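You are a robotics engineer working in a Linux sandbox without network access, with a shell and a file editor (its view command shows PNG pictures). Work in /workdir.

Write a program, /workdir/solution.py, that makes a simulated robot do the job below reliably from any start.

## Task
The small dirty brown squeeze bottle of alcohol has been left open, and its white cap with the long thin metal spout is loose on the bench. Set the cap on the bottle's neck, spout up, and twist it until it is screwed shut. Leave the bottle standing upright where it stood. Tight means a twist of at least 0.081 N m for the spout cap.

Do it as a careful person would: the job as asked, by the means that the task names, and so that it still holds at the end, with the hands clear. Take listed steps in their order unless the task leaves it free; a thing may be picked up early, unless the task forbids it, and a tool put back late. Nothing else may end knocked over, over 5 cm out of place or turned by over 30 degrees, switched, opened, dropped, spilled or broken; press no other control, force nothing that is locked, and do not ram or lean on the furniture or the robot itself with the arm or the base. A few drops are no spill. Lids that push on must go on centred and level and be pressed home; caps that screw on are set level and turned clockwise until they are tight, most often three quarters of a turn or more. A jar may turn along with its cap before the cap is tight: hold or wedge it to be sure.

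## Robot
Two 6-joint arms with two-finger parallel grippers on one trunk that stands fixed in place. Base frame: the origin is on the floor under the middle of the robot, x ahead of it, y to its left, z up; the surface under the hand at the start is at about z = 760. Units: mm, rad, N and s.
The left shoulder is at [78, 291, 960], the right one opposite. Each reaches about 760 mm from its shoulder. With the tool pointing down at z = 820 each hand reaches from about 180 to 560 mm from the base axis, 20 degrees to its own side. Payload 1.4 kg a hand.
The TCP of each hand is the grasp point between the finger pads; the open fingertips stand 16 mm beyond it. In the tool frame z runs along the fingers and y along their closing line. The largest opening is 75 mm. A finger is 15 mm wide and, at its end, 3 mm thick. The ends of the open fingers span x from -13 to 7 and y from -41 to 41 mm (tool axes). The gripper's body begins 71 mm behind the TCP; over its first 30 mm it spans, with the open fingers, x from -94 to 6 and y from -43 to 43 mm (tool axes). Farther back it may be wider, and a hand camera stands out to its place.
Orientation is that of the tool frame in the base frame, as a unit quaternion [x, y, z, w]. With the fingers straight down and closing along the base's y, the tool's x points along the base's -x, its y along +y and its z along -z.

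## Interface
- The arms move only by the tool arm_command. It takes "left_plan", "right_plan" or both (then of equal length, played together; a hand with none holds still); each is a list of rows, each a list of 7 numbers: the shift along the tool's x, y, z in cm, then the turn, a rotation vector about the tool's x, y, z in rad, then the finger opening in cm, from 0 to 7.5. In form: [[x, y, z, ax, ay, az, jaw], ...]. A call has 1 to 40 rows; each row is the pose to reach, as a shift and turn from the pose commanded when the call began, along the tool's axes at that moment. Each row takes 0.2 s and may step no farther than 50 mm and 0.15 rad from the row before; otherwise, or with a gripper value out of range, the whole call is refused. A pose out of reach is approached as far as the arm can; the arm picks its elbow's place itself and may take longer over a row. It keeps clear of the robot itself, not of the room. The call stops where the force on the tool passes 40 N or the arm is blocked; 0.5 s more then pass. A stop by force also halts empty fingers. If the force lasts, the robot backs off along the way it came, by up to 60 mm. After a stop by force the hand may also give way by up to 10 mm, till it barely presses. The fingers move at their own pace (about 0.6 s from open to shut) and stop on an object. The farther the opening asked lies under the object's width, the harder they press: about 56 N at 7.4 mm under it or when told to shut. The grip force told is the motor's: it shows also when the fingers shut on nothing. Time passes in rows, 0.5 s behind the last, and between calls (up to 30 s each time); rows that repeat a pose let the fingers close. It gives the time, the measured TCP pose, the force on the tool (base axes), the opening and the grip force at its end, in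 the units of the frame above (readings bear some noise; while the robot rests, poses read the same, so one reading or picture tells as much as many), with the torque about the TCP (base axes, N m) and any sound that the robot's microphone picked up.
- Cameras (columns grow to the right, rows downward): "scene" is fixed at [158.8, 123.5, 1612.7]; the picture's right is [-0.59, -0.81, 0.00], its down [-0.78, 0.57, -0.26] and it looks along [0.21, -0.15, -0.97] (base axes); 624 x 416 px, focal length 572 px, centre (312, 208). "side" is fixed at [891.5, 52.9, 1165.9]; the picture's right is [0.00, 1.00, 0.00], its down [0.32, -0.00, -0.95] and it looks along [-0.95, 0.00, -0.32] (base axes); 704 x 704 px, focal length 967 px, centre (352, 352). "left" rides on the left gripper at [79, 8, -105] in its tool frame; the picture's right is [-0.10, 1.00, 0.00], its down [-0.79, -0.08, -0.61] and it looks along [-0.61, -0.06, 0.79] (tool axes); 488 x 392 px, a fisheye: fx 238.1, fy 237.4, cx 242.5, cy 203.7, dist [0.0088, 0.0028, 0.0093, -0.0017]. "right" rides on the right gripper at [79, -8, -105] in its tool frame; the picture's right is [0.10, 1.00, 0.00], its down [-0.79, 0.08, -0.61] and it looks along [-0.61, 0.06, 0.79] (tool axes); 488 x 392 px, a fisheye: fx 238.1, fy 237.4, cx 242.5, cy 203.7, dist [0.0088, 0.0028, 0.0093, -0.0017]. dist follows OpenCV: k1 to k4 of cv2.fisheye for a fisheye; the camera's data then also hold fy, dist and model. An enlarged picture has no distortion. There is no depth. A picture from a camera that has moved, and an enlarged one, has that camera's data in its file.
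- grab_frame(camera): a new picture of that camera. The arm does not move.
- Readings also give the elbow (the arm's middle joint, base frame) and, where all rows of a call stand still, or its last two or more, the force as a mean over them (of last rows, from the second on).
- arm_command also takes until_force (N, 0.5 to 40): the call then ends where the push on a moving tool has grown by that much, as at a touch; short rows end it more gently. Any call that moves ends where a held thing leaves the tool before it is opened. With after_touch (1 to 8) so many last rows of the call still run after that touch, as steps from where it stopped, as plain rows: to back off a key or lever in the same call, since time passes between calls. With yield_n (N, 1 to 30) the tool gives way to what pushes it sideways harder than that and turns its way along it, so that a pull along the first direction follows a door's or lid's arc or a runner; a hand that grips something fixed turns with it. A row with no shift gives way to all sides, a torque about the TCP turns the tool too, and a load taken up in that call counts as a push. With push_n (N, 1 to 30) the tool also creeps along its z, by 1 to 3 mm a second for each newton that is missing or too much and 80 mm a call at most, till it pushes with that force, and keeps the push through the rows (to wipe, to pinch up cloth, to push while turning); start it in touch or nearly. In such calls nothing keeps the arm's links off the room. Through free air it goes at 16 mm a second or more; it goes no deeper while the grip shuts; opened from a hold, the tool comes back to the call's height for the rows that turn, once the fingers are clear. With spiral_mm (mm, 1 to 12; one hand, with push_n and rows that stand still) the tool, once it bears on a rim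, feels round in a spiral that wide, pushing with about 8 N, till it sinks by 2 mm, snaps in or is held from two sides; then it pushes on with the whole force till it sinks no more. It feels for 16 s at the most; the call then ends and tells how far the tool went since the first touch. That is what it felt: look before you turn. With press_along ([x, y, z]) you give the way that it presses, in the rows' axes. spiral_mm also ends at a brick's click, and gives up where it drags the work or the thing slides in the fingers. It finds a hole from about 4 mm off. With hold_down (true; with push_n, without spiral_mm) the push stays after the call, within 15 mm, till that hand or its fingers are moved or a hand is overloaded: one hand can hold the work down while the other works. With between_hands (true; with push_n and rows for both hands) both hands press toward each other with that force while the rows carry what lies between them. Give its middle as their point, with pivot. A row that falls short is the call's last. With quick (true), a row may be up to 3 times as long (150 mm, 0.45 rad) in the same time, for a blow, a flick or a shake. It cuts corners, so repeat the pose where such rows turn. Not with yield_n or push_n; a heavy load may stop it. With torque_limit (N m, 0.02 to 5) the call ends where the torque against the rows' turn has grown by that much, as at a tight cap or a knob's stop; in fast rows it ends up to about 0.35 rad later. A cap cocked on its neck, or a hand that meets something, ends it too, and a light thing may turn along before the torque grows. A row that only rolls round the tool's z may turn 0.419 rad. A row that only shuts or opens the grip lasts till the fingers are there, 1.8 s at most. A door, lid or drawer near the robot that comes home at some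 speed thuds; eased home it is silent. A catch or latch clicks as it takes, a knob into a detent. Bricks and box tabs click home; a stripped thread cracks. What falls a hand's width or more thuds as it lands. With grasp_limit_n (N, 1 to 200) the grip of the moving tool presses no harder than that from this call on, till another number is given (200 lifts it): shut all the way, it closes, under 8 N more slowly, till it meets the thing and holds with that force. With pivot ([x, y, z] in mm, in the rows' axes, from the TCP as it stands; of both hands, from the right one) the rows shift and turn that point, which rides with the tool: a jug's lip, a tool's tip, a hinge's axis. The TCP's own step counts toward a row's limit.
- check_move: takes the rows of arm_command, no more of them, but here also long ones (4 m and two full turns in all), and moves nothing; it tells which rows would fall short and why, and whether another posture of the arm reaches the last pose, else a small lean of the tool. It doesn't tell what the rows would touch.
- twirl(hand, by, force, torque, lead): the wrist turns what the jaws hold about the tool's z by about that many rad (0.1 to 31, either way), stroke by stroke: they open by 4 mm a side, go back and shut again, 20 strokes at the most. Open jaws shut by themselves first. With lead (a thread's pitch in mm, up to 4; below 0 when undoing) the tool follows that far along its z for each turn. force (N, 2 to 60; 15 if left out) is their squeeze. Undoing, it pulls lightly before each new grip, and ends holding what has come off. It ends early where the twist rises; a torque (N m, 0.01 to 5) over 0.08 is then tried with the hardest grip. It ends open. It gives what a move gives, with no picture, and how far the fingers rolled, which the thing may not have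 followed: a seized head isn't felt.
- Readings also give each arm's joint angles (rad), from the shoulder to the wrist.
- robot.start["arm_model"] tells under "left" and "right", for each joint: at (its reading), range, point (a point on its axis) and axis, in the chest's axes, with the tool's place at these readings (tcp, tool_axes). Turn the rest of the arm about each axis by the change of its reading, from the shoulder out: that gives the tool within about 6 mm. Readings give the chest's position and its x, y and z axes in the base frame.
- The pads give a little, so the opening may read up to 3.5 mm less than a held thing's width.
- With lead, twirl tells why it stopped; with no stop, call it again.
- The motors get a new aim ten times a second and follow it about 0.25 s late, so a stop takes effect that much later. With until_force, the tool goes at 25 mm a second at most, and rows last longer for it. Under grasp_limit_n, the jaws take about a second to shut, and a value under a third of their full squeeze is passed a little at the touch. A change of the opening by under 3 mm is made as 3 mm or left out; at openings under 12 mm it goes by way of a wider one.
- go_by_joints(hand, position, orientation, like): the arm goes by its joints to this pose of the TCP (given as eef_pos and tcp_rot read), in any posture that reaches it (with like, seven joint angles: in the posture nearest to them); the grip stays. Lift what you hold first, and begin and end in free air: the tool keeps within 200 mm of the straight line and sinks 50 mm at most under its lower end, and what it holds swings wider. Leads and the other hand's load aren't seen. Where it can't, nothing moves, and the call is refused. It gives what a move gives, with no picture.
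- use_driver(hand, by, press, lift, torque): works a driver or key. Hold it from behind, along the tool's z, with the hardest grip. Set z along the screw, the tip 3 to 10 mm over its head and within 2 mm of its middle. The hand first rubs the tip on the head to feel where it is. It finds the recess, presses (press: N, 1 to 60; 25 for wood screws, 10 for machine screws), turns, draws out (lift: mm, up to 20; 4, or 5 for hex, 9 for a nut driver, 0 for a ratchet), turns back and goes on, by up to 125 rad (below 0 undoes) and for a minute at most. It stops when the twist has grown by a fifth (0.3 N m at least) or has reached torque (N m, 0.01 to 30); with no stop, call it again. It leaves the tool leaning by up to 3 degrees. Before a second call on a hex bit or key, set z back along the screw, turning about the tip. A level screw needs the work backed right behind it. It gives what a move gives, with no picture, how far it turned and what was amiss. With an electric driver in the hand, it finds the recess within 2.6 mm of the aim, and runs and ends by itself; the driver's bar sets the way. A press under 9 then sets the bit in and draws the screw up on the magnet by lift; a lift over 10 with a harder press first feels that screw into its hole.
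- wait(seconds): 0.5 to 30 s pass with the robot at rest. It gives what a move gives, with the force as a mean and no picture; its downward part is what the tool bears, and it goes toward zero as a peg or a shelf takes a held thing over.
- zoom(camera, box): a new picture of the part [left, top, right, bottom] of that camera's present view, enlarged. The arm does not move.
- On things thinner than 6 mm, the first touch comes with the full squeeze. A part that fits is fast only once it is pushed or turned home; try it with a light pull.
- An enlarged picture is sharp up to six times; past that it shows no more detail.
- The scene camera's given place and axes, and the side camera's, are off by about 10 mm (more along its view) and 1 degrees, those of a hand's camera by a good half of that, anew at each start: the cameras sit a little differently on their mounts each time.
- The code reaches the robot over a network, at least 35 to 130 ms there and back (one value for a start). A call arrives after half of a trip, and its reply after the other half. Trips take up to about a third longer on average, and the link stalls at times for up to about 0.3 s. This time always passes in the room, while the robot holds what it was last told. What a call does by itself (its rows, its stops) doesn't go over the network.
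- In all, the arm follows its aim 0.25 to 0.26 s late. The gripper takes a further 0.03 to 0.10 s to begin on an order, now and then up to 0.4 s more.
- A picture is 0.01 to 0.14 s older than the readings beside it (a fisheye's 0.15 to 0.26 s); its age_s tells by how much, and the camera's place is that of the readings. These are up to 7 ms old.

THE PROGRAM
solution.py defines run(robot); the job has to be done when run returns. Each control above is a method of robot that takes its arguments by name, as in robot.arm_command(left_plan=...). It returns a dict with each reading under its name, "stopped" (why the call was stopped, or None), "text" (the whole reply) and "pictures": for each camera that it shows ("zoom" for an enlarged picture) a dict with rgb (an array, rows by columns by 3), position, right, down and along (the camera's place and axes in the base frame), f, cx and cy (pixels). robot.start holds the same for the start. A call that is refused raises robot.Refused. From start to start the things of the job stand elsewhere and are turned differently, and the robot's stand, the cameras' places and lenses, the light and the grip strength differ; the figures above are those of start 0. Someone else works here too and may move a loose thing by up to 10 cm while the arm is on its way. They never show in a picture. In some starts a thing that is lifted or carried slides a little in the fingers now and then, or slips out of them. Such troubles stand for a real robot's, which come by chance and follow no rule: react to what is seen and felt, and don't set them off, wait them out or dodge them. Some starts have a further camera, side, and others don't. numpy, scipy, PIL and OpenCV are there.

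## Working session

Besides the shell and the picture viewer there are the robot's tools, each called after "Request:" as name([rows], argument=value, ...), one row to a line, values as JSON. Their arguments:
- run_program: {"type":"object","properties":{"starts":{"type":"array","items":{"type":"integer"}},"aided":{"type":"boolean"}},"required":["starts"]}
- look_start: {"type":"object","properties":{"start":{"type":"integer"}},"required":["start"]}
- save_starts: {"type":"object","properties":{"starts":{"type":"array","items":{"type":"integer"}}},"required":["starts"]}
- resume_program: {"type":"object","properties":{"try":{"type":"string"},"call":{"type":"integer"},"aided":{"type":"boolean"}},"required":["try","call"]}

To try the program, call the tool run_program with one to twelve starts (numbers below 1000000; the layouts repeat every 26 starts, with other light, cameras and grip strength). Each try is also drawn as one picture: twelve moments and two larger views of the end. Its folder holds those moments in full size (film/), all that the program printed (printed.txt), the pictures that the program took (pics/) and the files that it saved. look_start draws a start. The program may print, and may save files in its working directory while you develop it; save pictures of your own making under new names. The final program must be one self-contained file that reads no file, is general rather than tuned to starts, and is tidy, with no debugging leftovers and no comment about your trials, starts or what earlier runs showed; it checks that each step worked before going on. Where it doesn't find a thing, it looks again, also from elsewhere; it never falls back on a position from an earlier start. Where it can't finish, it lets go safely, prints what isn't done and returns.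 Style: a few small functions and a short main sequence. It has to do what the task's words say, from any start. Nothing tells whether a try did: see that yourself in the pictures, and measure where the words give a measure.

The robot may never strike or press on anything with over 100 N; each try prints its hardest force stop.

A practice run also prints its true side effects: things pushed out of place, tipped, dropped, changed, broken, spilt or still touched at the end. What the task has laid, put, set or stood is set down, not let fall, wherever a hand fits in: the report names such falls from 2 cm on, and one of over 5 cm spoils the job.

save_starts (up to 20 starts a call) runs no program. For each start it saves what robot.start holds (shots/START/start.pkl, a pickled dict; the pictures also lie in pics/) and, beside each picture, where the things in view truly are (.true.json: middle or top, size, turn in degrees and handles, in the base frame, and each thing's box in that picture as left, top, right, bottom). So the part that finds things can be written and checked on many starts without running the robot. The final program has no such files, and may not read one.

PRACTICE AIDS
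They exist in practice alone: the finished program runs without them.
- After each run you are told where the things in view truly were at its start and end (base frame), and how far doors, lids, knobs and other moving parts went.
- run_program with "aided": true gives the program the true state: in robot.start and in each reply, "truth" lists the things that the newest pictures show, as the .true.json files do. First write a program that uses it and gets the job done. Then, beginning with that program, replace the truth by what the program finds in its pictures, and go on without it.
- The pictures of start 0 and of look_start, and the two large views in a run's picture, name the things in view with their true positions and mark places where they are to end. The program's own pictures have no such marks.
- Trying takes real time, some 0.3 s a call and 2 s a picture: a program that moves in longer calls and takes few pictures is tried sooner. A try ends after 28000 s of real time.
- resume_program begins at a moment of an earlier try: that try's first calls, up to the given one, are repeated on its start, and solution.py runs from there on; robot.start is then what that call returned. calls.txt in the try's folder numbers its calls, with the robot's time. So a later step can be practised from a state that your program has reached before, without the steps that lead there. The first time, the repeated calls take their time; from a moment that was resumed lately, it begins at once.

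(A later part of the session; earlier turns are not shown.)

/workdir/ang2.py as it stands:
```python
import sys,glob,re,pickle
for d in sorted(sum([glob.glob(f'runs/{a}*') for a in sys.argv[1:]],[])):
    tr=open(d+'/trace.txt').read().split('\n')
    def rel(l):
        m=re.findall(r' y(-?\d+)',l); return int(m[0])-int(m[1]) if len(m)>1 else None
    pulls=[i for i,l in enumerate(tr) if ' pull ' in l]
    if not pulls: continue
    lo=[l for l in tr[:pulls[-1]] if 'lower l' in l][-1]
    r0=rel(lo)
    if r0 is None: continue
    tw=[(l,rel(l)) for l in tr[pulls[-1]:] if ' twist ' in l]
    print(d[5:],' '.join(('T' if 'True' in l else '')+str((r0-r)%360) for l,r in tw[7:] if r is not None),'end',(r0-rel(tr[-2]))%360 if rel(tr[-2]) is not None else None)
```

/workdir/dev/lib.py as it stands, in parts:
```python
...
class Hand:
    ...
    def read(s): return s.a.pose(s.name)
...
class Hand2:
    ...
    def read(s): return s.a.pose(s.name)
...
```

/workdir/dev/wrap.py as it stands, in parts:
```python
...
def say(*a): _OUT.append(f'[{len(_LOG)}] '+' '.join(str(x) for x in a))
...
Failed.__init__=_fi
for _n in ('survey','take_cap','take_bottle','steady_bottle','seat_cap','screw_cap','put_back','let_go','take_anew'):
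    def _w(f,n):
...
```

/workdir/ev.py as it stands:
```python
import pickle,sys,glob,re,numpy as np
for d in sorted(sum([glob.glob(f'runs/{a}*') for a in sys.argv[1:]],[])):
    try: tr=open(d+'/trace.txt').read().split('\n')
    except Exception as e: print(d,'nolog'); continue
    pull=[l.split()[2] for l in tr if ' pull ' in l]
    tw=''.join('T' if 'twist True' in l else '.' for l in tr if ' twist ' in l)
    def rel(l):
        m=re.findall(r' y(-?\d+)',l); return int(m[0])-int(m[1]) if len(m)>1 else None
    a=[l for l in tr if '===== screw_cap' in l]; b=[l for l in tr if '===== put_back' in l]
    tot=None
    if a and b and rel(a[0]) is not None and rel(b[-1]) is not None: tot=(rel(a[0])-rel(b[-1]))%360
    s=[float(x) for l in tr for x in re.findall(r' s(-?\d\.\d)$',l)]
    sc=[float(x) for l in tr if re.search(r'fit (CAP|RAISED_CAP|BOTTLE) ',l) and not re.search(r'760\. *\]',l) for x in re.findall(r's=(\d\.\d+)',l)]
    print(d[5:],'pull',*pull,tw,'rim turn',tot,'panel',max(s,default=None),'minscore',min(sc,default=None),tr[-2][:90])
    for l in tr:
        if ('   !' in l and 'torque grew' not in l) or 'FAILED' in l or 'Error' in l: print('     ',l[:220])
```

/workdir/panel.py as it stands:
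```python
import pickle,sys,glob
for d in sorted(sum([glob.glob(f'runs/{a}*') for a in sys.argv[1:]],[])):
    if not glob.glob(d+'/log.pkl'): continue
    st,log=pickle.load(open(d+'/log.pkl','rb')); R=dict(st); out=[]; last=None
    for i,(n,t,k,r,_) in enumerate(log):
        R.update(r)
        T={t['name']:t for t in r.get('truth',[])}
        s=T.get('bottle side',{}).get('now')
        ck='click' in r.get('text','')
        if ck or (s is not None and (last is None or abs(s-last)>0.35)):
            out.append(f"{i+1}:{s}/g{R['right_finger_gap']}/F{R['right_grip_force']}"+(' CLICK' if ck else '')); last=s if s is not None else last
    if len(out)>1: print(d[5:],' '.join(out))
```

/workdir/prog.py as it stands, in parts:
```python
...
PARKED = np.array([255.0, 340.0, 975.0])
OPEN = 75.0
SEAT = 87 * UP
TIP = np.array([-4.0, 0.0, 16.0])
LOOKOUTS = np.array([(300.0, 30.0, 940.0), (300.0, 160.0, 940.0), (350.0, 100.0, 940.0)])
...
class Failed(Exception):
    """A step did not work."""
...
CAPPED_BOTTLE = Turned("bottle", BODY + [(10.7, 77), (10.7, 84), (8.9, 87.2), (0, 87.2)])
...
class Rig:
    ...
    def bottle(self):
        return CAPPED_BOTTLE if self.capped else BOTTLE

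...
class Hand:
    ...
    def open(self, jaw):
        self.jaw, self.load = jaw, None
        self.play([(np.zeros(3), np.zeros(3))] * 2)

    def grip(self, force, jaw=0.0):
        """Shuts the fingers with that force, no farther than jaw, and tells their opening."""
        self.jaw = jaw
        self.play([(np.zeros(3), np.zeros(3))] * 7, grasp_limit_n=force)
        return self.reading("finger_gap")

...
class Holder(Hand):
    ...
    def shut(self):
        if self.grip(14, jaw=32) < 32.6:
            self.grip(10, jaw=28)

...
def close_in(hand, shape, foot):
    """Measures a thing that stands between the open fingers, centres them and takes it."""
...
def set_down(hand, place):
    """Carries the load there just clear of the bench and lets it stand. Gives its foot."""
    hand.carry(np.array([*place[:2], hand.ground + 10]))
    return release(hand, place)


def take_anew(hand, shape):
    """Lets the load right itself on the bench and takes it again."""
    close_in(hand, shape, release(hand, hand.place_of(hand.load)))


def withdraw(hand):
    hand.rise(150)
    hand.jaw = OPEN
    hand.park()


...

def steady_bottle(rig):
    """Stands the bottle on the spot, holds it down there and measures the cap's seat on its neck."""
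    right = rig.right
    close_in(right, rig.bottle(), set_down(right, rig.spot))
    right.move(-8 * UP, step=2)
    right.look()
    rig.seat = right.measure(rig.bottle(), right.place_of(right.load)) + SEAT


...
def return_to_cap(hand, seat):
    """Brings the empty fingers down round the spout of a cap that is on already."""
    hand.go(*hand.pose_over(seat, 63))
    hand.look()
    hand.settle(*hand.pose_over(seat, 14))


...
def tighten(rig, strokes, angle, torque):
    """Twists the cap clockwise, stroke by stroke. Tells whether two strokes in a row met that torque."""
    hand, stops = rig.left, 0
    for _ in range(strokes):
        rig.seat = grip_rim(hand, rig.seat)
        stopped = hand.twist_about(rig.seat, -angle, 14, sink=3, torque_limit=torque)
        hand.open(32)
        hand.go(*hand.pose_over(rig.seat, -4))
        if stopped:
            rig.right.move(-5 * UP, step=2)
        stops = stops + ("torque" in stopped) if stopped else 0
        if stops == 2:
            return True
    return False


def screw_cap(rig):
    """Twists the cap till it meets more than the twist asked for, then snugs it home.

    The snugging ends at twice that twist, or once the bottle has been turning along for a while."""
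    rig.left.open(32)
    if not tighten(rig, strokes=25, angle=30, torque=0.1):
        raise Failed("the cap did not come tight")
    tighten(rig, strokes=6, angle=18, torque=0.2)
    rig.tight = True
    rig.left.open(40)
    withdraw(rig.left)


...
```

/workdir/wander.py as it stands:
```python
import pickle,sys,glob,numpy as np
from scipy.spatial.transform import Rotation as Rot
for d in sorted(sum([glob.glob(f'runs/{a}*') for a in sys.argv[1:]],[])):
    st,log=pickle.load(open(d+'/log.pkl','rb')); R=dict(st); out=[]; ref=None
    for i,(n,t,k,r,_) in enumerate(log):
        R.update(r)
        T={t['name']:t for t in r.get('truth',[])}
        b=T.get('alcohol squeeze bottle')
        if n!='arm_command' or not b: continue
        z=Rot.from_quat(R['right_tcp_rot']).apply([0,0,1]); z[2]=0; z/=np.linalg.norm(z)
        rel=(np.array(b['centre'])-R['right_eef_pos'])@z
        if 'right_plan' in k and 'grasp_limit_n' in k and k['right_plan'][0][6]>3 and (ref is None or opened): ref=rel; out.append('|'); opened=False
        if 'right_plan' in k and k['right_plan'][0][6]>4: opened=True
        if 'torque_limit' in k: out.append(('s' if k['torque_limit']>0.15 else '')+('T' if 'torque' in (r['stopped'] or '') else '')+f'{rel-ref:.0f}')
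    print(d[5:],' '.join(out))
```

```bash
cd /workdir && cp prog.py dev/prog_v7.py && python - <<'E'
s=open('prog.py').read()
def rep(a,b):
    global s
    assert s.count(a)==1,(a,s.count(a))
    s=s.replace(a,b)
rep("self.grip(10, jaw=28)","self.grip(9, jaw=28)")
rep('''def steady_bottle(rig):
    """Stands the bottle on the spot, holds it down there and measures the cap's seat on its neck."""
    right = rig.right
    close_in(right, rig.bottle(), set_down(right, rig.spot))
    right.move''','''def bring_bottle(rig):
    """Stands the bottle on the spot for the work and takes it anew there."""
    close_in(rig.right, rig.bottle(), set_down(rig.right, rig.spot))


def steady_bottle(rig):
    """Holds the bottle down on the bench and measures the cap's seat on its neck."""
    right = rig.right
    right.move''')
rep('''def screw_cap(rig):
    """Twists the cap till it meets more than the twist asked for, then snugs it home.

    The snugging ends at twice that twist, or once the bottle has been turning along for a while."""
    rig.left.open(32)
    if not tighten(rig, strokes=25, angle=30, torque=0.1):
        raise Failed("the cap did not come tight")
    tighten(rig, strokes=6, angle=18, torque=0.2)
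    rig.tight = True
    rig.left.open(40)
    withdraw(rig.left)
''','''def snug_cap(rig):
    """Gives the cap a few harder strokes and tells whether they met their torque.

    The bottle creeps in the fingers where it turns along, so it is taken anew afterwards."""
    snug = tighten(rig, strokes=3, angle=18, torque=0.2)
    rig.left.open(40)
    withdraw(rig.left)
    take_anew(rig.right, CAPPED_BOTTLE)
    return snug


def screw_cap(rig):
    """Twists the cap till it meets more than the twist asked for, then snugs it home."""
    if not tighten(rig, strokes=25, angle=30, torque=0.1):
        raise Failed("the cap did not come tight")
    if not snug_cap(rig):
        steady_bottle(rig)
        return_to_cap(rig.left, rig.seat)
        snug_cap(rig)
    rig.tight = True
''')
rep('''    hand, stops = rig.left, 0
    for _ in range(strokes):
''','''    hand, stops = rig.left, 0
    if hand.jaw != 32:
        hand.open(32)
    for _ in range(strokes):
''')
rep('''        steady_bottle(rig)
        if rig.capped:''','''        bring_bottle(rig)
        steady_bottle(rig)
        if rig.capped:''')
rep('''        screw_cap(rig)
        take_anew(rig.right, CAPPED_BOTTLE)
''','''        screw_cap(rig)
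''')
open('prog.py','w').write(s)
E
sed -i "s/'steady_bottle','seat_cap'/'bring_bottle','steady_bottle','snug_cap','seat_cap'/" dev/wrap.py
grep -n "jaw != 32" -B4 -A16 prog.py
```

```text
642-
643-def tighten(rig, strokes, angle, torque):
644-    """Twists the cap clockwise, stroke by stroke. Tells whether two strokes in a row met that torque."""
645-    hand, stops = rig.left, 0
646:    if hand.jaw != 32:
647-        hand.open(32)
648-    for _ in range(strokes):
649-        rig.seat = grip_rim(hand, rig.seat)
650-        stopped = hand.twist_about(rig.seat, -angle, 14, sink=3, torque_limit=torque)
651-        hand.open(32)
652-        hand.go(*hand.pose_over(rig.seat, -4))
653-        if stopped:
654-            rig.right.move(-5 * UP, step=2)
655-        stops = stops + ("torque" in stopped) if stopped else 0
656-        if stops == 2:
657-            return True
658-    return False
659-
660-
661-def snug_cap(rig):
662-    """Gives the cap a few harder strokes and tells whether they met their torque.
```

```bash
cd /workdir && python - <<'E'
s=open('prog.py').read()
s=s.replace("    if hand.jaw != 32:\n        hand.open(32)\n","    hand.open(32)\n")
s=s.replace("open(32)","open(PAST_RIM)").replace("OPEN = 75.0\n","OPEN = 75.0\nPAST_RIM = 32.0\n")
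open('prog.py','w').write(s)
E
cat prog.py dev/wrap.py > solution.py; python -c "import solution"
```

```text
(no output)
```

Request:
run_program(starts=[29,4,55,56,62,66,68,73], aided=true)

```text
start 29: the program ran to its end; ended at 427 s after 312 calls; force stops 0; side effects: none; picture: runs/033_start29/film.png
truly, at the start (base frame, mm): alcohol squeeze bottle middle [464.0, -64.0, 802.0], turned -161.0 degrees; spout cap middle [410.0, -40.0, 782.0], turned 90.0 degrees; bottle side middle [450.0, -69.0, 797.0], slid to -0.0 (shut 0.0, open 5.0); three-wing screwdriver middle [597.0, 72.0, 822.0], turned 90.0 degrees; flat screwdriver middle [597.0, 48.0, 822.0], turned 90.0 degrees; star screwdriver middle [597.0, 24.0, 822.0], turned 90.0 degrees; screwdriver rack middle [595.0, 35.0, 794.0], turned 90.0 degrees; bottle cap middle [660.0, 165.0, 872.0], turned 30.0 degrees; alcohol refill bottle middle [660.0, 165.0, 817.0], turned 30.0 degrees; customer phone middle [632.0, -158.0, 764.0], turned 88.0 degrees
truly, at the end (base frame, mm): alcohol squeeze bottle middle [461.0, -64.0, 802.0], turned 157.0 degrees; spout cap middle [461.0, -64.0, 867.0], turned 131.0 degrees; bottle side middle [448.0, -59.0, 797.0], slid to -0.0 (shut 0.0, open 5.0); soldering iron middle [605.0, 333.0, 798.0], turned 90.0 degrees; iron rest middle [605.0, 360.0, 781.0], turned 90.0 degrees; bit case lid middle [631.0, -365.0, 780.0], turned to -0.0 degrees (shut 0.0, open 110.0); bit case middle [630.0, -365.0, 769.0], turned 90.0 degrees; customer phone middle [635.0, -245.0, 764.0], turned 92.0 degrees; solder reel middle [610.0, -470.0, 774.0], turned 110.0 degrees; customer phone middle [632.0, -158.0, 764.0], turned 88.0 degrees
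truly, parts that move: bottle side slides from 0 (shut) to 5 (open) mm: -0 at the start, -0 to 2.3 on the way, -0 at the end; bit case lid turns from 0 (shut) to 110 (open) degrees: -0 at the start, -0 to -0 on the way, -0 at the end
Done: the cap is screwed tight and the bottle stands where it stood.

start 4: the program ran to its end; ended at 410 s after 305 calls; force stops 0; side effects: none; picture: runs/033_start4/film.png
truly, at the start (base frame, mm): alcohol squeeze bottle middle [519.0, -34.0, 802.0], turned 1.0 degrees; spout cap middle [410.0, 10.0, 782.0], turned 90.0 degrees; bottle side middle [533.0, -34.0, 797.0], slid to -0.0 (shut 0.0, open 5.0); three-wing screwdriver middle [597.0, 122.0, 822.0], turned 90.0 degrees; flat screwdriver middle [597.0, 98.0, 822.0], turned 90.0 degrees; star screwdriver middle [597.0, 74.0, 822.0], turned 90.0 degrees; screwdriver rack middle [595.0, 85.0, 794.0], turned 90.0 degrees; bottle cap middle [660.0, 215.0, 872.0], turned 30.0 degrees; customer phone middle [632.0, -108.0, 764.0], turned 88.0 degrees; alcohol refill bottle middle [660.0, 215.0, 817.0], turned 30.0 degrees; customer phone middle [635.0, -195.0, 764.0], turned 92.0 degrees; replacement battery middle [635.0, -20.0, 762.0], turned 93.0 degrees; bit case lid middle [631.0, -315.0, 780.0], turned to -0.0 degrees (shut 0.0, open 110.0)
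truly, at the end (base frame, mm): alcohol squeeze bottle middle [515.0, -33.0, 802.0], turned -16.0 degrees; soldering iron middle [605.0, 383.0, 798.0], turned 90.0 degrees; solder reel middle [610.0, -420.0, 774.0], turned 110.0 degrees; iron rest middle [605.0, 410.0, 781.0], turned 90.0 degrees; bit case lid middle [631.0, -315.0, 780.0], turned to -0.0 degrees (shut 0.0, open 110.0); spout cap middle [515.0, -33.0, 867.0], turned 153.0 degrees; bit case middle [630.0, -315.0, 769.0], turned 90.0 degrees; three-wing screwdriver middle [597.0, 122.0, 822.0], turned 90.0 degrees; bottle cap middle [660.0, 215.0, 872.0], turned 30.0 degrees; flat screwdriver middle [597.0, 98.0, 822.0], turned 90.0 degrees
truly, parts that move: bottle side slides from 0 (shut) to 5 (open) mm: -0 at the start, -0 to 2.3 on the way, -0 at the end; bit case lid turns from 0 (shut) to 110 (open) degrees: -0 at the start, -0 to -0 on the way, -0 at the end
Done: the cap is screwed tight and the bottle stands where it stood.

start 55: the program ran to its end; ended at 408 s after 296 calls; force stops 0; side effects: none; picture: runs/033_start55/film.png
truly, at the start (base frame, mm): alcohol squeeze bottle middle [464.0, -64.0, 802.0], turned -161.0 degrees; bottle side middle [451.0, -69.0, 797.0], slid to -0.0 (shut 0.0, open 5.0); spout cap middle [410.0, -40.0, 782.0], turned 90.0 degrees; three-wing screwdriver middle [597.0, 72.0, 822.0], turned 90.0 degrees; flat screwdriver middle [597.0, 48.0, 822.0], turned 90.0 degrees; star screwdriver middle [597.0, 24.0, 822.0], turned 90.0 degrees; screwdriver rack middle [595.0, 35.0, 794.0], turned 90.0 degrees; bottle cap middle [660.0, 165.0, 872.0], turned 30.0 degrees; customer phone middle [632.0, -158.0, 764.0], turned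 88.0 degrees; customer phone middle [635.0, -245.0, 764.0], turned 92.0 degrees; replacement battery middle [635.0, -70.0, 762.0], turned 93.0 degrees; alcohol refill bottle middle [660.0, 165.0, 817.0], turned 30.0 degrees
truly, at the end (base frame, mm): alcohol squeeze bottle middle [466.0, -65.0, 802.0], turned 161.0 degrees; spout cap middle [466.0, -65.0, 867.0], turned 139.0 degrees; bottle side middle [453.0, -60.0, 797.0], slid to -0.0 (shut 0.0, open 5.0); soldering iron middle [605.0, 333.0, 798.0], turned 90.0 degrees; bit case lid middle [632.0, -365.0, 780.0], turned to -0.0 degrees (shut 0.0, open 110.0); iron rest middle [605.0, 360.0, 781.0], turned 90.0 degrees; bit case middle [630.0, -365.0, 769.0], turned 90.0 degrees; solder reel middle [610.0, -470.0, 774.0], turned 110.0 degrees; customer phone middle [635.0, -245.0, 764.0], turned 92.0 degrees
truly, parts that move: bottle side slides from 0 (shut) to 5 (open) mm: -0 at the start, -0 to 2.1 on the way, -0 at the end; bit case lid turns from 0 (shut) to 110 (open) degrees: -0 at the start, -0 to -0 on the way, -0 at the end
Done: the cap is screwed tight and the bottle stands where it stood.

start 56: the program ran to its end; ended at 349 s after 241 calls; force stops 0; side effects: none; picture: runs/033_start56/film.png
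truly, at the start (base frame, mm): alcohol squeeze bottle middle [519.0, -34.0, 802.0], turned 1.0 degrees; spout cap middle [410.0, 10.0, 782.0], turned 90.0 degrees; bottle side middle [533.0, -34.0, 797.0], slid to -0.0 (shut 0.0, open 5.0); flat screwdriver middle [597.0, 98.0, 822.0], turned 90.0 degrees; star screwdriver middle [597.0, 74.0, 822.0], turned 90.0 degrees; three-wing screwdriver middle [597.0, 122.0, 822.0], turned 90.0 degrees; screwdriver rack middle [595.0, 85.0, 794.0], turned 90.0 degrees; customer phone middle [632.0, -108.0, 764.0], turned 88.0 degrees; customer phone middle [635.0, -195.0, 764.0], turned 92.0 degrees; bottle cap middle [660.0, 215.0, 872.0], turned 30.0 degrees; replacement battery middle [635.0, -20.0, 762.0], turned 93.0 degrees
truly, at the end (base frame, mm): alcohol squeeze bottle middle [521.0, -32.0, 802.0], turned -12.0 degrees; solder reel middle [610.0, -420.0, 774.0], turned 110.0 degrees; soldering iron middle [605.0, 383.0, 798.0], turned 90.0 degrees; bit case lid middle [631.0, -315.0, 780.0], turned to -0.0 degrees (shut 0.0, open 110.0); three-wing screwdriver middle [597.0, 122.0, 822.0], turned 90.0 degrees; iron rest middle [605.0, 410.0, 781.0], turned 90.0 degrees; bit case middle [630.0, -315.0, 769.0], turned 90.0 degrees; spout cap middle [521.0, -32.0, 867.0], turned 160.0 degrees; flat screwdriver middle [597.0, 98.0, 822.0], turned 90.0 degrees; bottle cap middle [660.0, 215.0, 872.0], turned 30.0 degrees
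truly, parts that move: bottle side slides from 0 (shut) to 5 (open) mm: -0 at the start, -0 to 2.4 on the way, -0 at the end; bit case lid turns from 0 (shut) to 110 (open) degrees: -0 at the start, -0 to -0 on the way, -0 at the end
Done: the cap is screwed tight and the bottle stands where it stood.

start 62: the program ran to its end; ended at 433 s after 300 calls; force stops 0; side effects: none; picture: runs/033_start62/film.png
truly, at the start (base frame, mm): alcohol squeeze bottle middle [459.0, -126.0, 802.0], turned -14.0 degrees; spout cap middle [360.0, 10.0, 782.0], turned 90.0 degrees; bottle side middle [473.0, -129.0, 797.0], slid to -0.0 (shut 0.0, open 5.0); star screwdriver middle [547.0, 74.0, 822.0], turned 90.0 degrees; flat screwdriver middle [547.0, 98.0, 822.0], turned 90.0 degrees; three-wing screwdriver middle [547.0, 122.0, 822.0], turned 90.0 degrees; bit case lid middle [582.0, -315.0, 780.0], turned to -0.0 degrees (shut 0.0, open 110.0); bit case middle [580.0, -315.0, 769.0], turned 90.0 degrees; customer phone middle [585.0, -195.0, 764.0], turned 92.0 degrees; screwdriver rack middle [545.0, 85.0, 794.0], turned 90.0 degrees; solder reel middle [560.0, -420.0, 774.0], turned 110.0 degrees; customer phone middle [582.0, -108.0, 764.0], turned 88.0 degrees; jar lid middle [675.0, -290.0, 832.0], turned 100.0 degrees; bottle cap middle [610.0, 215.0, 872.0], turned 30.0 degrees; waste solvent jar middle [675.0, -290.0, 797.0], turned 100.0 degrees; replacement battery middle [585.0, -20.0, 762.0], turned 93.0 degrees
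truly, at the end (base frame, mm): alcohol squeeze bottle middle [458.0, -123.0, 802.0], turned -23.0 degrees; spout cap middle [458.0, -123.0, 867.0], turned 153.0 degrees; bottle side middle [471.0, -128.0, 797.0], slid to -0.0 (shut 0.0, open 5.0); bottle cap middle [610.0, 215.0, 872.0], turned 30.0 degrees; solder reel middle [560.0, -420.0, 774.0], turned 110.0 degrees; three-wing screwdriver middle [547.0, 122.0, 822.0], turned 90.0 degrees; bottle cap middle [640.0, 295.0, 892.0], turned 30.0 degrees; bit case lid middle [582.0, -315.0, 780.0], turned to -0.0 degrees (shut 0.0, open 110.0); bit case middle [580.0, -315.0, 769.0], turned 90.0 degrees; flat screwdriver middle [547.0, 98.0, 822.0], turned 90.0 degrees; alcohol refill bottle middle [610.0, 215.0, 817.0], turned 30.0 degrees; star screwdriver middle [547.0, 74.0, 822.0], turned 90.0 degrees; distilled water bottle middle [640.0, 295.0, 827.0], turned 30.0 degrees; customer phone middle [585.0, -195.0, 764.0], turned 92.0 degrees; screwdriver rack middle [545.0, 85.0, 794.0], turned 90.0 degrees; jar lid middle [675.0, -290.0, 832.0], turned 100.0 degrees
truly, parts that move: bottle side slides from 0 (shut) to 5 (open) mm: -0 at the start, -0 to 2.3 on the way, -0 at the end; bit case lid turns from 0 (shut) to 110 (open) degrees: -0 at the start, -0 to -0 on the way, -0 at the end
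Done: the cap is screwed tight and the bottle stands where it stood.

start 66: the program ran to its end; ended at 355 s after 250 calls; force stops 0; side effects: none; picture: runs/033_start66/film.png
truly, at the start (base frame, mm): alcohol squeeze bottle middle [433.0, -57.0, 802.0], turned 177.0 degrees; spout cap middle [360.0, -40.0, 782.0], turned 90.0 degrees; bottle side middle [419.0, -56.0, 797.0], slid to -0.0 (shut 0.0, open 5.0); three-wing screwdriver middle [547.0, 72.0, 822.0], turned 90.0 degrees; flat screwdriver middle [547.0, 48.0, 822.0], turned 90.0 degrees; star screwdriver middle [547.0, 24.0, 822.0], turned 90.0 degrees; screwdriver rack middle [545.0, 35.0, 794.0], turned 90.0 degrees; customer phone middle [585.0, -245.0, 764.0], turned 92.0 degrees; customer phone middle [582.0, -158.0, 764.0], turned 88.0 degrees; bit case lid middle [581.0, -365.0, 780.0], turned to -0.0 degrees (shut 0.0, open 110.0); bit case middle [580.0, -365.0, 769.0], turned 90.0 degrees; bottle cap middle [610.0, 165.0, 872.0], turned 30.0 degrees; replacement battery middle [585.0, -70.0, 762.0], turned 93.0 degrees; jar lid middle [675.0, -340.0, 832.0], turned 100.0 degrees; solder reel middle [560.0, -470.0, 774.0], turned 110.0 degrees; alcohol refill bottle middle [610.0, 165.0, 817.0], turned 30.0 degrees
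truly, at the end (base frame, mm): alcohol squeeze bottle middle [433.0, -57.0, 802.0], turned 166.0 degrees; soldering iron middle [555.0, 333.0, 798.0], turned 90.0 degrees; spout cap middle [433.0, -57.0, 867.0], turned 168.0 degrees; iron rest middle [555.0, 360.0, 781.0], turned 90.0 degrees; bottle side middle [419.0, -54.0, 797.0], slid to -0.0 (shut 0.0, open 5.0); bit case lid middle [581.0, -365.0, 780.0], turned to -0.0 degrees (shut 0.0, open 110.0); bit case middle [580.0, -365.0, 769.0], turned 90.0 degrees; solder reel middle [560.0, -470.0, 774.0], turned 110.0 degrees; bottle cap middle [640.0, 245.0, 892.0], turned 30.0 degrees; customer phone middle [585.0, -245.0, 764.0], turned 92.0 degrees; bottle cap middle [610.0, 165.0, 872.0], turned 30.0 degrees; three-wing screwdriver middle [547.0, 72.0, 822.0], turned 90.0 degrees; distilled water bottle middle [640.0, 245.0, 827.0], turned 30.0 degrees; alcohol refill bottle middle [610.0, 165.0, 817.0], turned 30.0 degrees; customer phone middle [582.0, -158.0, 764.0], turned 88.0 degrees; flat screwdriver middle [547.0, 48.0, 822.0], turned 90.0 degrees
truly, parts that move: bottle side slides from 0 (shut) to 5 (open) mm: -0 at the start, -0 to 2.1 on the way, -0 at the end; bit case lid turns from 0 (shut) to 110 (open) degrees: -0 at the start, -0 to -0 on the way, -0 at the end; soldering dial turns from 0 (shut) to 180 (open) degrees: 0 at the start, 0 to 0 on the way, 0 at the end
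Done: the cap is screwed tight and the bottle stands where it stood.

start 68: the program ran to its end; ended at 333 s after 241 calls; force stops 0; side effects: none; picture: runs/033_start68/film.png
truly, at the start (base frame, mm): alcohol squeeze bottle middle [445.0, -69.0, 802.0], turned 167.0 degrees; spout cap middle [360.0, -40.0, 782.0], turned 90.0 degrees; bottle side middle [431.0, -66.0, 797.0], slid to -0.0 (shut 0.0, open 5.0); flat screwdriver middle [547.0, 48.0, 822.0], turned 90.0 degrees; star screwdriver middle [547.0, 24.0, 822.0], turned 90.0 degrees; three-wing screwdriver middle [547.0, 72.0, 822.0], turned 90.0 degrees; customer phone middle [585.0, -245.0, 764.0], turned 92.0 degrees; customer phone middle [582.0, -158.0, 764.0], turned 88.0 degrees; screwdriver rack middle [545.0, 35.0, 794.0], turned 90.0 degrees; bit case lid middle [581.0, -365.0, 780.0], turned to -0.0 degrees (shut 0.0, open 110.0); bit case middle [580.0, -365.0, 769.0], turned 90.0 degrees; replacement battery middle [585.0, -70.0, 762.0], turned 93.0 degrees; bottle cap middle [610.0, 165.0, 872.0], turned 30.0 degrees; jar lid middle [675.0, -340.0, 832.0], turned 100.0 degrees; solder reel middle [560.0, -470.0, 774.0], turned 110.0 degrees; alcohol refill bottle middle [610.0, 165.0, 817.0], turned 30.0 degrees
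truly, at the end (base frame, mm): alcohol squeeze bottle middle [448.0, -71.0, 802.0], turned 158.0 degrees; spout cap middle [448.0, -71.0, 867.0], turned 163.0 degrees; soldering iron middle [555.0, 333.0, 798.0], turned 90.0 degrees; bottle side middle [434.0, -66.0, 797.0], slid to -0.0 (shut 0.0, open 5.0); iron rest middle [555.0, 360.0, 781.0], turned 90.0 degrees; bit case lid middle [581.0, -365.0, 780.0], turned to -0.0 degrees (shut 0.0, open 110.0); bit case middle [580.0, -365.0, 769.0], turned 90.0 degrees; bottle cap middle [640.0, 245.0, 892.0], turned 30.0 degrees; solder reel middle [560.0, -470.0, 774.0], turned 110.0 degrees; customer phone middle [585.0, -245.0, 764.0], turned 92.0 degrees; bottle cap middle [610.0, 165.0, 872.0], turned 30.0 degrees; three-wing screwdriver middle [547.0, 72.0, 822.0], turned 90.0 degrees; distilled water bottle middle [640.0, 245.0, 827.0], turned 30.0 degrees; customer phone middle [582.0, -158.0, 764.0], turned 88.0 degrees; alcohol refill bottle middle [610.0, 165.0, 817.0], turned 30.0 degrees; flat screwdriver middle [547.0, 48.0, 822.0], turned 90.0 degrees
truly, parts that move: bottle side slides from 0 (shut) to 5 (open) mm: -0 at the start, -0 to 2.4 on the way, -0 at the end; bit case lid turns from 0 (shut) to 110 (open) degrees: -0 at the start, -0 to -0 on the way, -0 at the end; soldering dial turns from 0 (shut) to 180 (open) degrees: 0 at the start, 0 to 0 on the way, 0 at the end
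Done: the cap is screwed tight and the bottle stands where it stood.

start 73: the program ran to its end; ended at 307 s after 232 calls; force stops 0; side effects: none; picture: runs/033_start73/film.png
truly, at the start (base frame, mm): alcohol squeeze bottle middle [378.0, -40.0, 802.0], turned -20.0 degrees; spout cap middle [360.0, 60.0, 782.0], turned 90.0 degrees; bottle side middle [392.0, -45.0, 797.0], slid to -0.0 (shut 0.0, open 5.0); star screwdriver middle [547.0, 124.0, 822.0], turned 90.0 degrees; flat screwdriver middle [547.0, 148.0, 822.0], turned 90.0 degrees; three-wing screwdriver middle [547.0, 172.0, 822.0], turned 90.0 degrees; screwdriver rack middle [545.0, 135.0, 794.0], turned 90.0 degrees; replacement battery middle [585.0, 30.0, 762.0], turned 93.0 degrees; customer phone middle [582.0, -58.0, 764.0], turned 88.0 degrees; customer phone middle [585.0, -145.0, 764.0], turned 92.0 degrees; bit case lid middle [581.0, -265.0, 780.0], turned to -0.0 degrees (shut 0.0, open 110.0); bit case middle [580.0, -265.0, 769.0], turned 90.0 degrees
truly, at the end (base frame, mm): alcohol squeeze bottle middle [374.0, -37.0, 802.0], turned -9.0 degrees; spout cap middle [374.0, -37.0, 867.0], turned -180.0 degrees; solder reel middle [560.0, -370.0, 774.0], turned 110.0 degrees; bottle side middle [389.0, -39.0, 797.0], slid to -0.0 (shut 0.0, open 5.0); three-wing screwdriver middle [547.0, 172.0, 822.0], turned 90.0 degrees; bit case lid middle [581.0, -265.0, 780.0], turned to -0.0 degrees (shut 0.0, open 110.0); bit case middle [580.0, -265.0, 769.0], turned 90.0 degrees; bottle cap middle [610.0, 265.0, 872.0], turned 30.0 degrees; flat screwdriver middle [547.0, 148.0, 822.0], turned 90.0 degrees; star screwdriver middle [547.0, 124.0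, 822.0], turned 90.0 degrees; bottle cap middle [640.0, 345.0, 892.0], turned 30.0 degrees; alcohol refill bottle middle [610.0, 265.0, 817.0], turned 30.0 degrees; screwdriver rack middle [545.0, 135.0, 794.0], turned 90.0 degrees; customer phone middle [585.0, -145.0, 764.0], turned 92.0 degrees; distilled water bottle middle [640.0, 345.0, 827.0], turned 30.0 degrees; jar lid middle [675.0, -240.0, 832.0], turned 100.0 degrees
truly, parts that move: bottle side slides from 0 (shut) to 5 (open) mm: -0 at the start, -0 to 1.5 on the way, -0 at the end; bit case lid turns from 0 (shut) to 110 (open) degrees: -0 at the start, -0 to -0 on the way, -0 at the end
Done: the cap is screwed tight and the bottle stands where it stood.
```

```bash
cd /workdir; python wander.py 033; python ang2.py 033; python panel.py 033; python ev.py 033
```

```text
033_start29 | | 1 1 0 1 1 2 2 2 T1 T1 s3 s5 s8 | s2 sT3 sT3 |
033_start4 | | 1 1 1 0 1 1 1 2 T1 T2 s4 s4 s4 | s1 sT2 sT2 |
033_start55 | | T1 1 1 2 2 1 1 1 T1 T1 s2 s6 s8 | sT-1 sT-1 |
033_start56 | | -1 -1 -0 0 -0 -0 -0 -0 T0 T0 s-1 sT-1 sT-1 |
033_start62 | | -1 -1 -0 -0 -0 -0 -0 -1 T-1 T-1 s0 s1 s2 | s0 sT-0 s0 |
033_start66 | | 0 0 1 1 1 0 1 2 T1 T1 s3 sT4 sT4 |
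033_start68 | | -0 -1 -1 -1 -1 -1 -1 -1 T-1 T-1 s-0 sT-1 sT-1 |
033_start73 | | 0 0 -0 1 -0 -0 0 T0 T-0 sT-0 sT-0 |
033_start29 255 T261 T264 272 271 271 271 T271 T270 end 270
033_start4 255 T261 T263 269 269 270 271 T271 T270 end 270
033_start55 256 T261 T264 271 271 271 T271 T271 end 271
033_start56 261 T270 T270 271 T270 T270 end 270
033_start62 255 T260 T262 264 271 271 271 T270 271 end 270
033_start66 256 T262 T264 270 T270 T269 end 269
033_start68 258 T263 T265 272 T270 T271 end 270
033_start73 T259 T262 T270 T270 end 270
033_start29 1:-0.0/g75.0/F0.0 59:2.1/g32.5/F8.2 79:-0.0/g74.9/F0.1 86:2.3/g32.3/F8.3 228:-0.0/g75.0/F0.0 235:2.0/g32.5/F7.9 251:1.4/g33.1/F11.3 278:-0.0/g75.0/F0.0 286:1.4/g33.2/F12.0 309:-0.0/g75.0/F0.1
033_start4 1:-0.0/g74.9/F0.1 53:1.8/g32.9/F7.3 74:-0.0/g74.9/F0.1 81:2.1/g32.5/F7.5 211:1.7/g32.9/F9.7 221:-0.0/g74.9/F0.1 228:1.8/g32.9/F7.9 241:1.3/g33.2/F9.2 268:-0.0/g74.9/F0.0 274:1.5/g33.2/F10.7 301:-0.0/g74.9/F0.0
033_start55 1:-0.0/g75.0/F0.1 49:2.1/g32.5/F7.7 52:1.5/g33.0/F10.6 72:-0.0/g74.5/F0.0 78:1.5/g33.1/F7.0 218:-0.0/g74.9/F0.1 224:1.7/g33.1/F9.4 253:1.3/g33.3/F11.2 261:-0.0/g74.7/F0.1 272:1.3/g33.3/F12.5 293:-0.0/g75.0/F0.1
033_start56 1:-0.0/g75.0/F0.0 48:2.1/g32.4/F7.6 68:-0.0/g74.9/F0.0 75:2.2/g32.2/F8.1 212:-0.0/g75.0/F0.1 220:2.0/g32.8/F10.1 237:-0.0/g75.0/F0.0
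033_start62 1:-0.0/g75.1/F0.0 51:2.3/g32.6/F8.0 69:-0.0/g75.1/F0.0 75:1.7/g33.0/F7.4 197:1.2/g33.7/F9.8 214:-0.0/g75.1/F0.1 221:1.7/g33.0/F11.2 267:-0.0/g75.1/F0.1 276:1.5/g33.3/F11.7 297:-0.0/g75.1/F0.0
033_start66 1:-0.0/g75.0/F0.1 54:1.9/g32.7/F7.4 70:-0.0/g75.0/F0.0 75:2.1/g32.7/F8.1 193:1.7/g32.9/F10.0 221:-0.0/g75.0/F0.2 227:1.7/g33.1/F11.0 247:-0.0/g75.0/F0.1
033_start68 1:-0.0/g75.0/F0.0 45:2.2/g32.7/F8.7 59:-0.0/g75.0/F0.1 66:2.3/g32.5/F8.4 187:1.5/g33.2/F12.6 208:-0.0/g75.0/F0.1 214:1.4/g33.2/F12.8 238:-0.0/g75.0/F0.0
033_start73 1:-0.0/g75.1/F0.1 50:1.1/g33.6/F10.2 65:-0.0/g74.5/F0.0 76:1.3/g33.3/F13.0 204:-0.0/g75.1/F0.0 210:1.4/g33.1/F10.5 229:-0.0/g75.1/F0.0
033_start29 pull 3.2 .........TT....TT rim turn 242 panel 2.3 minscore 0.46 [312] end | cap 461,-64,844 y131 t0 bot 461,-64,760 y157 t0 s-0.0 real 569
      [311]    ! ['right hand out of reach, approached as far as the arm can: row 11 (row 11: joint 4 at its end (1 is at the shoulder); short by 10.'] | cap 461,-64,844 y131 t0 bot 461,-64,760 y157 t0 s-0.0
033_start4 pull 2.2 .........TT....TT rim turn 242 panel 2.3 minscore 0.51 [305] end | cap 515,-33,844 y153 t0 bot 515,-33,760 y-16 t0 real 542
033_start55 pull 2.8 .T.......TT...TT rim turn 241 panel 2.1 minscore 0.45 [296] end | cap 466,-65,844 y139 t0 bot 466,-65,760 y161 t0 s-0.0 real 529
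      [295]    ! ['right hand out of reach, approached as far as the arm can: row 12 (row 12: joint 4 at its end (1 is at the shoulder); short by 28.'] | cap 466,-65,844 y139 t0 bot 466,-65,760 y161 t0 s-0.0
033_start56 pull 2.2 .........TT.TT rim turn 242 panel 2.4 minscore 0.49 [241] end | cap 521,-32,844 y160 t0 bot 521,-32,760 y-12 t0 real 460
033_start62 pull 1.4 .........TT....T. rim turn 243 panel 2.3 minscore 0.49 [300] end | cap 458,-123,844 y153 t0 bot 458,-123,760 y-23 t0 s-0.0 real 572
033_start66 pull 1.9 .........TT.TT rim turn 241 panel 2.1 minscore 0.48 [250] end | cap 433,-57,844 y168 t0 bot 433,-57,760 y166 t0 s-0.0 real 460
033_start68 pull 1.8 .........TT.TT rim turn 242 panel 2.3 minscore 0.5 [241] end | cap 448,-71,844 y163 t0 bot 448,-71,760 y158 t0 s-0.0 real 435
033_start73 pull 1.7 ........TTTT rim turn 242 panel 1.5 minscore 0.46 [232] end | cap 374,-37,844 y-180 t0 bot 374,-37,760 y-9 t0 s-0.0 real 410
```

View /workdir/runs/033_start29/film.png

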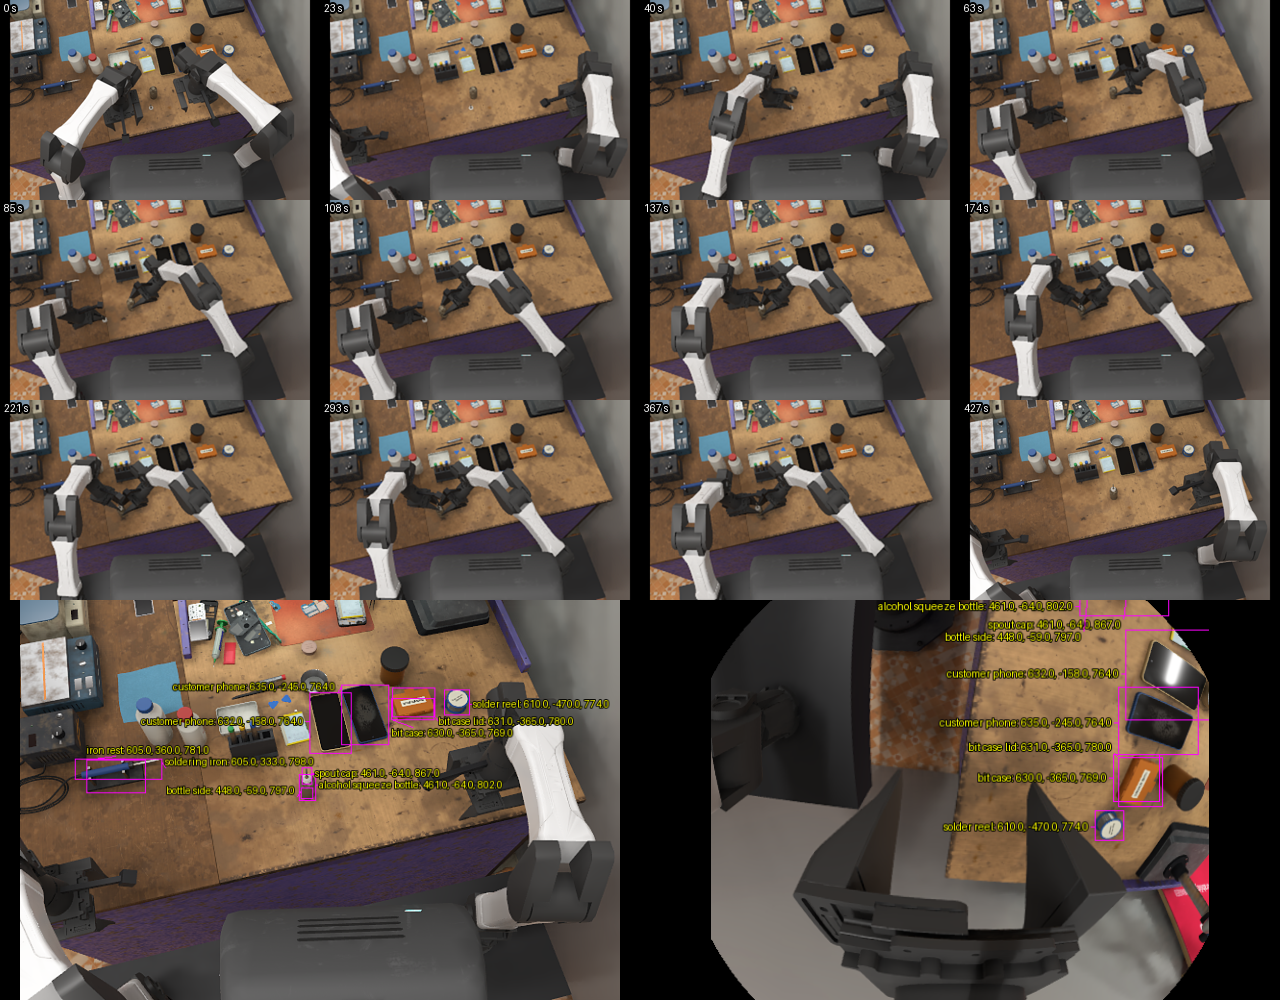

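```bash
cd /workdir && cat > dev/shift.py <<'E'

# ---- development: the first sighting of each thing is off, as if it had been moved since
_sight=sight; _seen=set()
def sight(hand,shape):
    foot=_sight(hand,shape)
    if shape not in _seen and shape is not CAPPED_BOTTLE:
        _seen.add(shape)
        rng=np.random.default_rng(int(abs(hand.rig.robot.start['left_eef_pos'][0]*10))+len(_seen))
        a=rng.uniform(0,2*np.pi); d=rng.choice([16,22,30,45,70,95])
        off=d*np.array([np.cos(a),np.sin(a),0])
        say('SHIFTED',shape.name,off); foot=foot+off
    return foot
E
cat prog.py dev/wrap.py dev/shift.py > solution.py; python -c "import solution"
```

```text
(no output)
```

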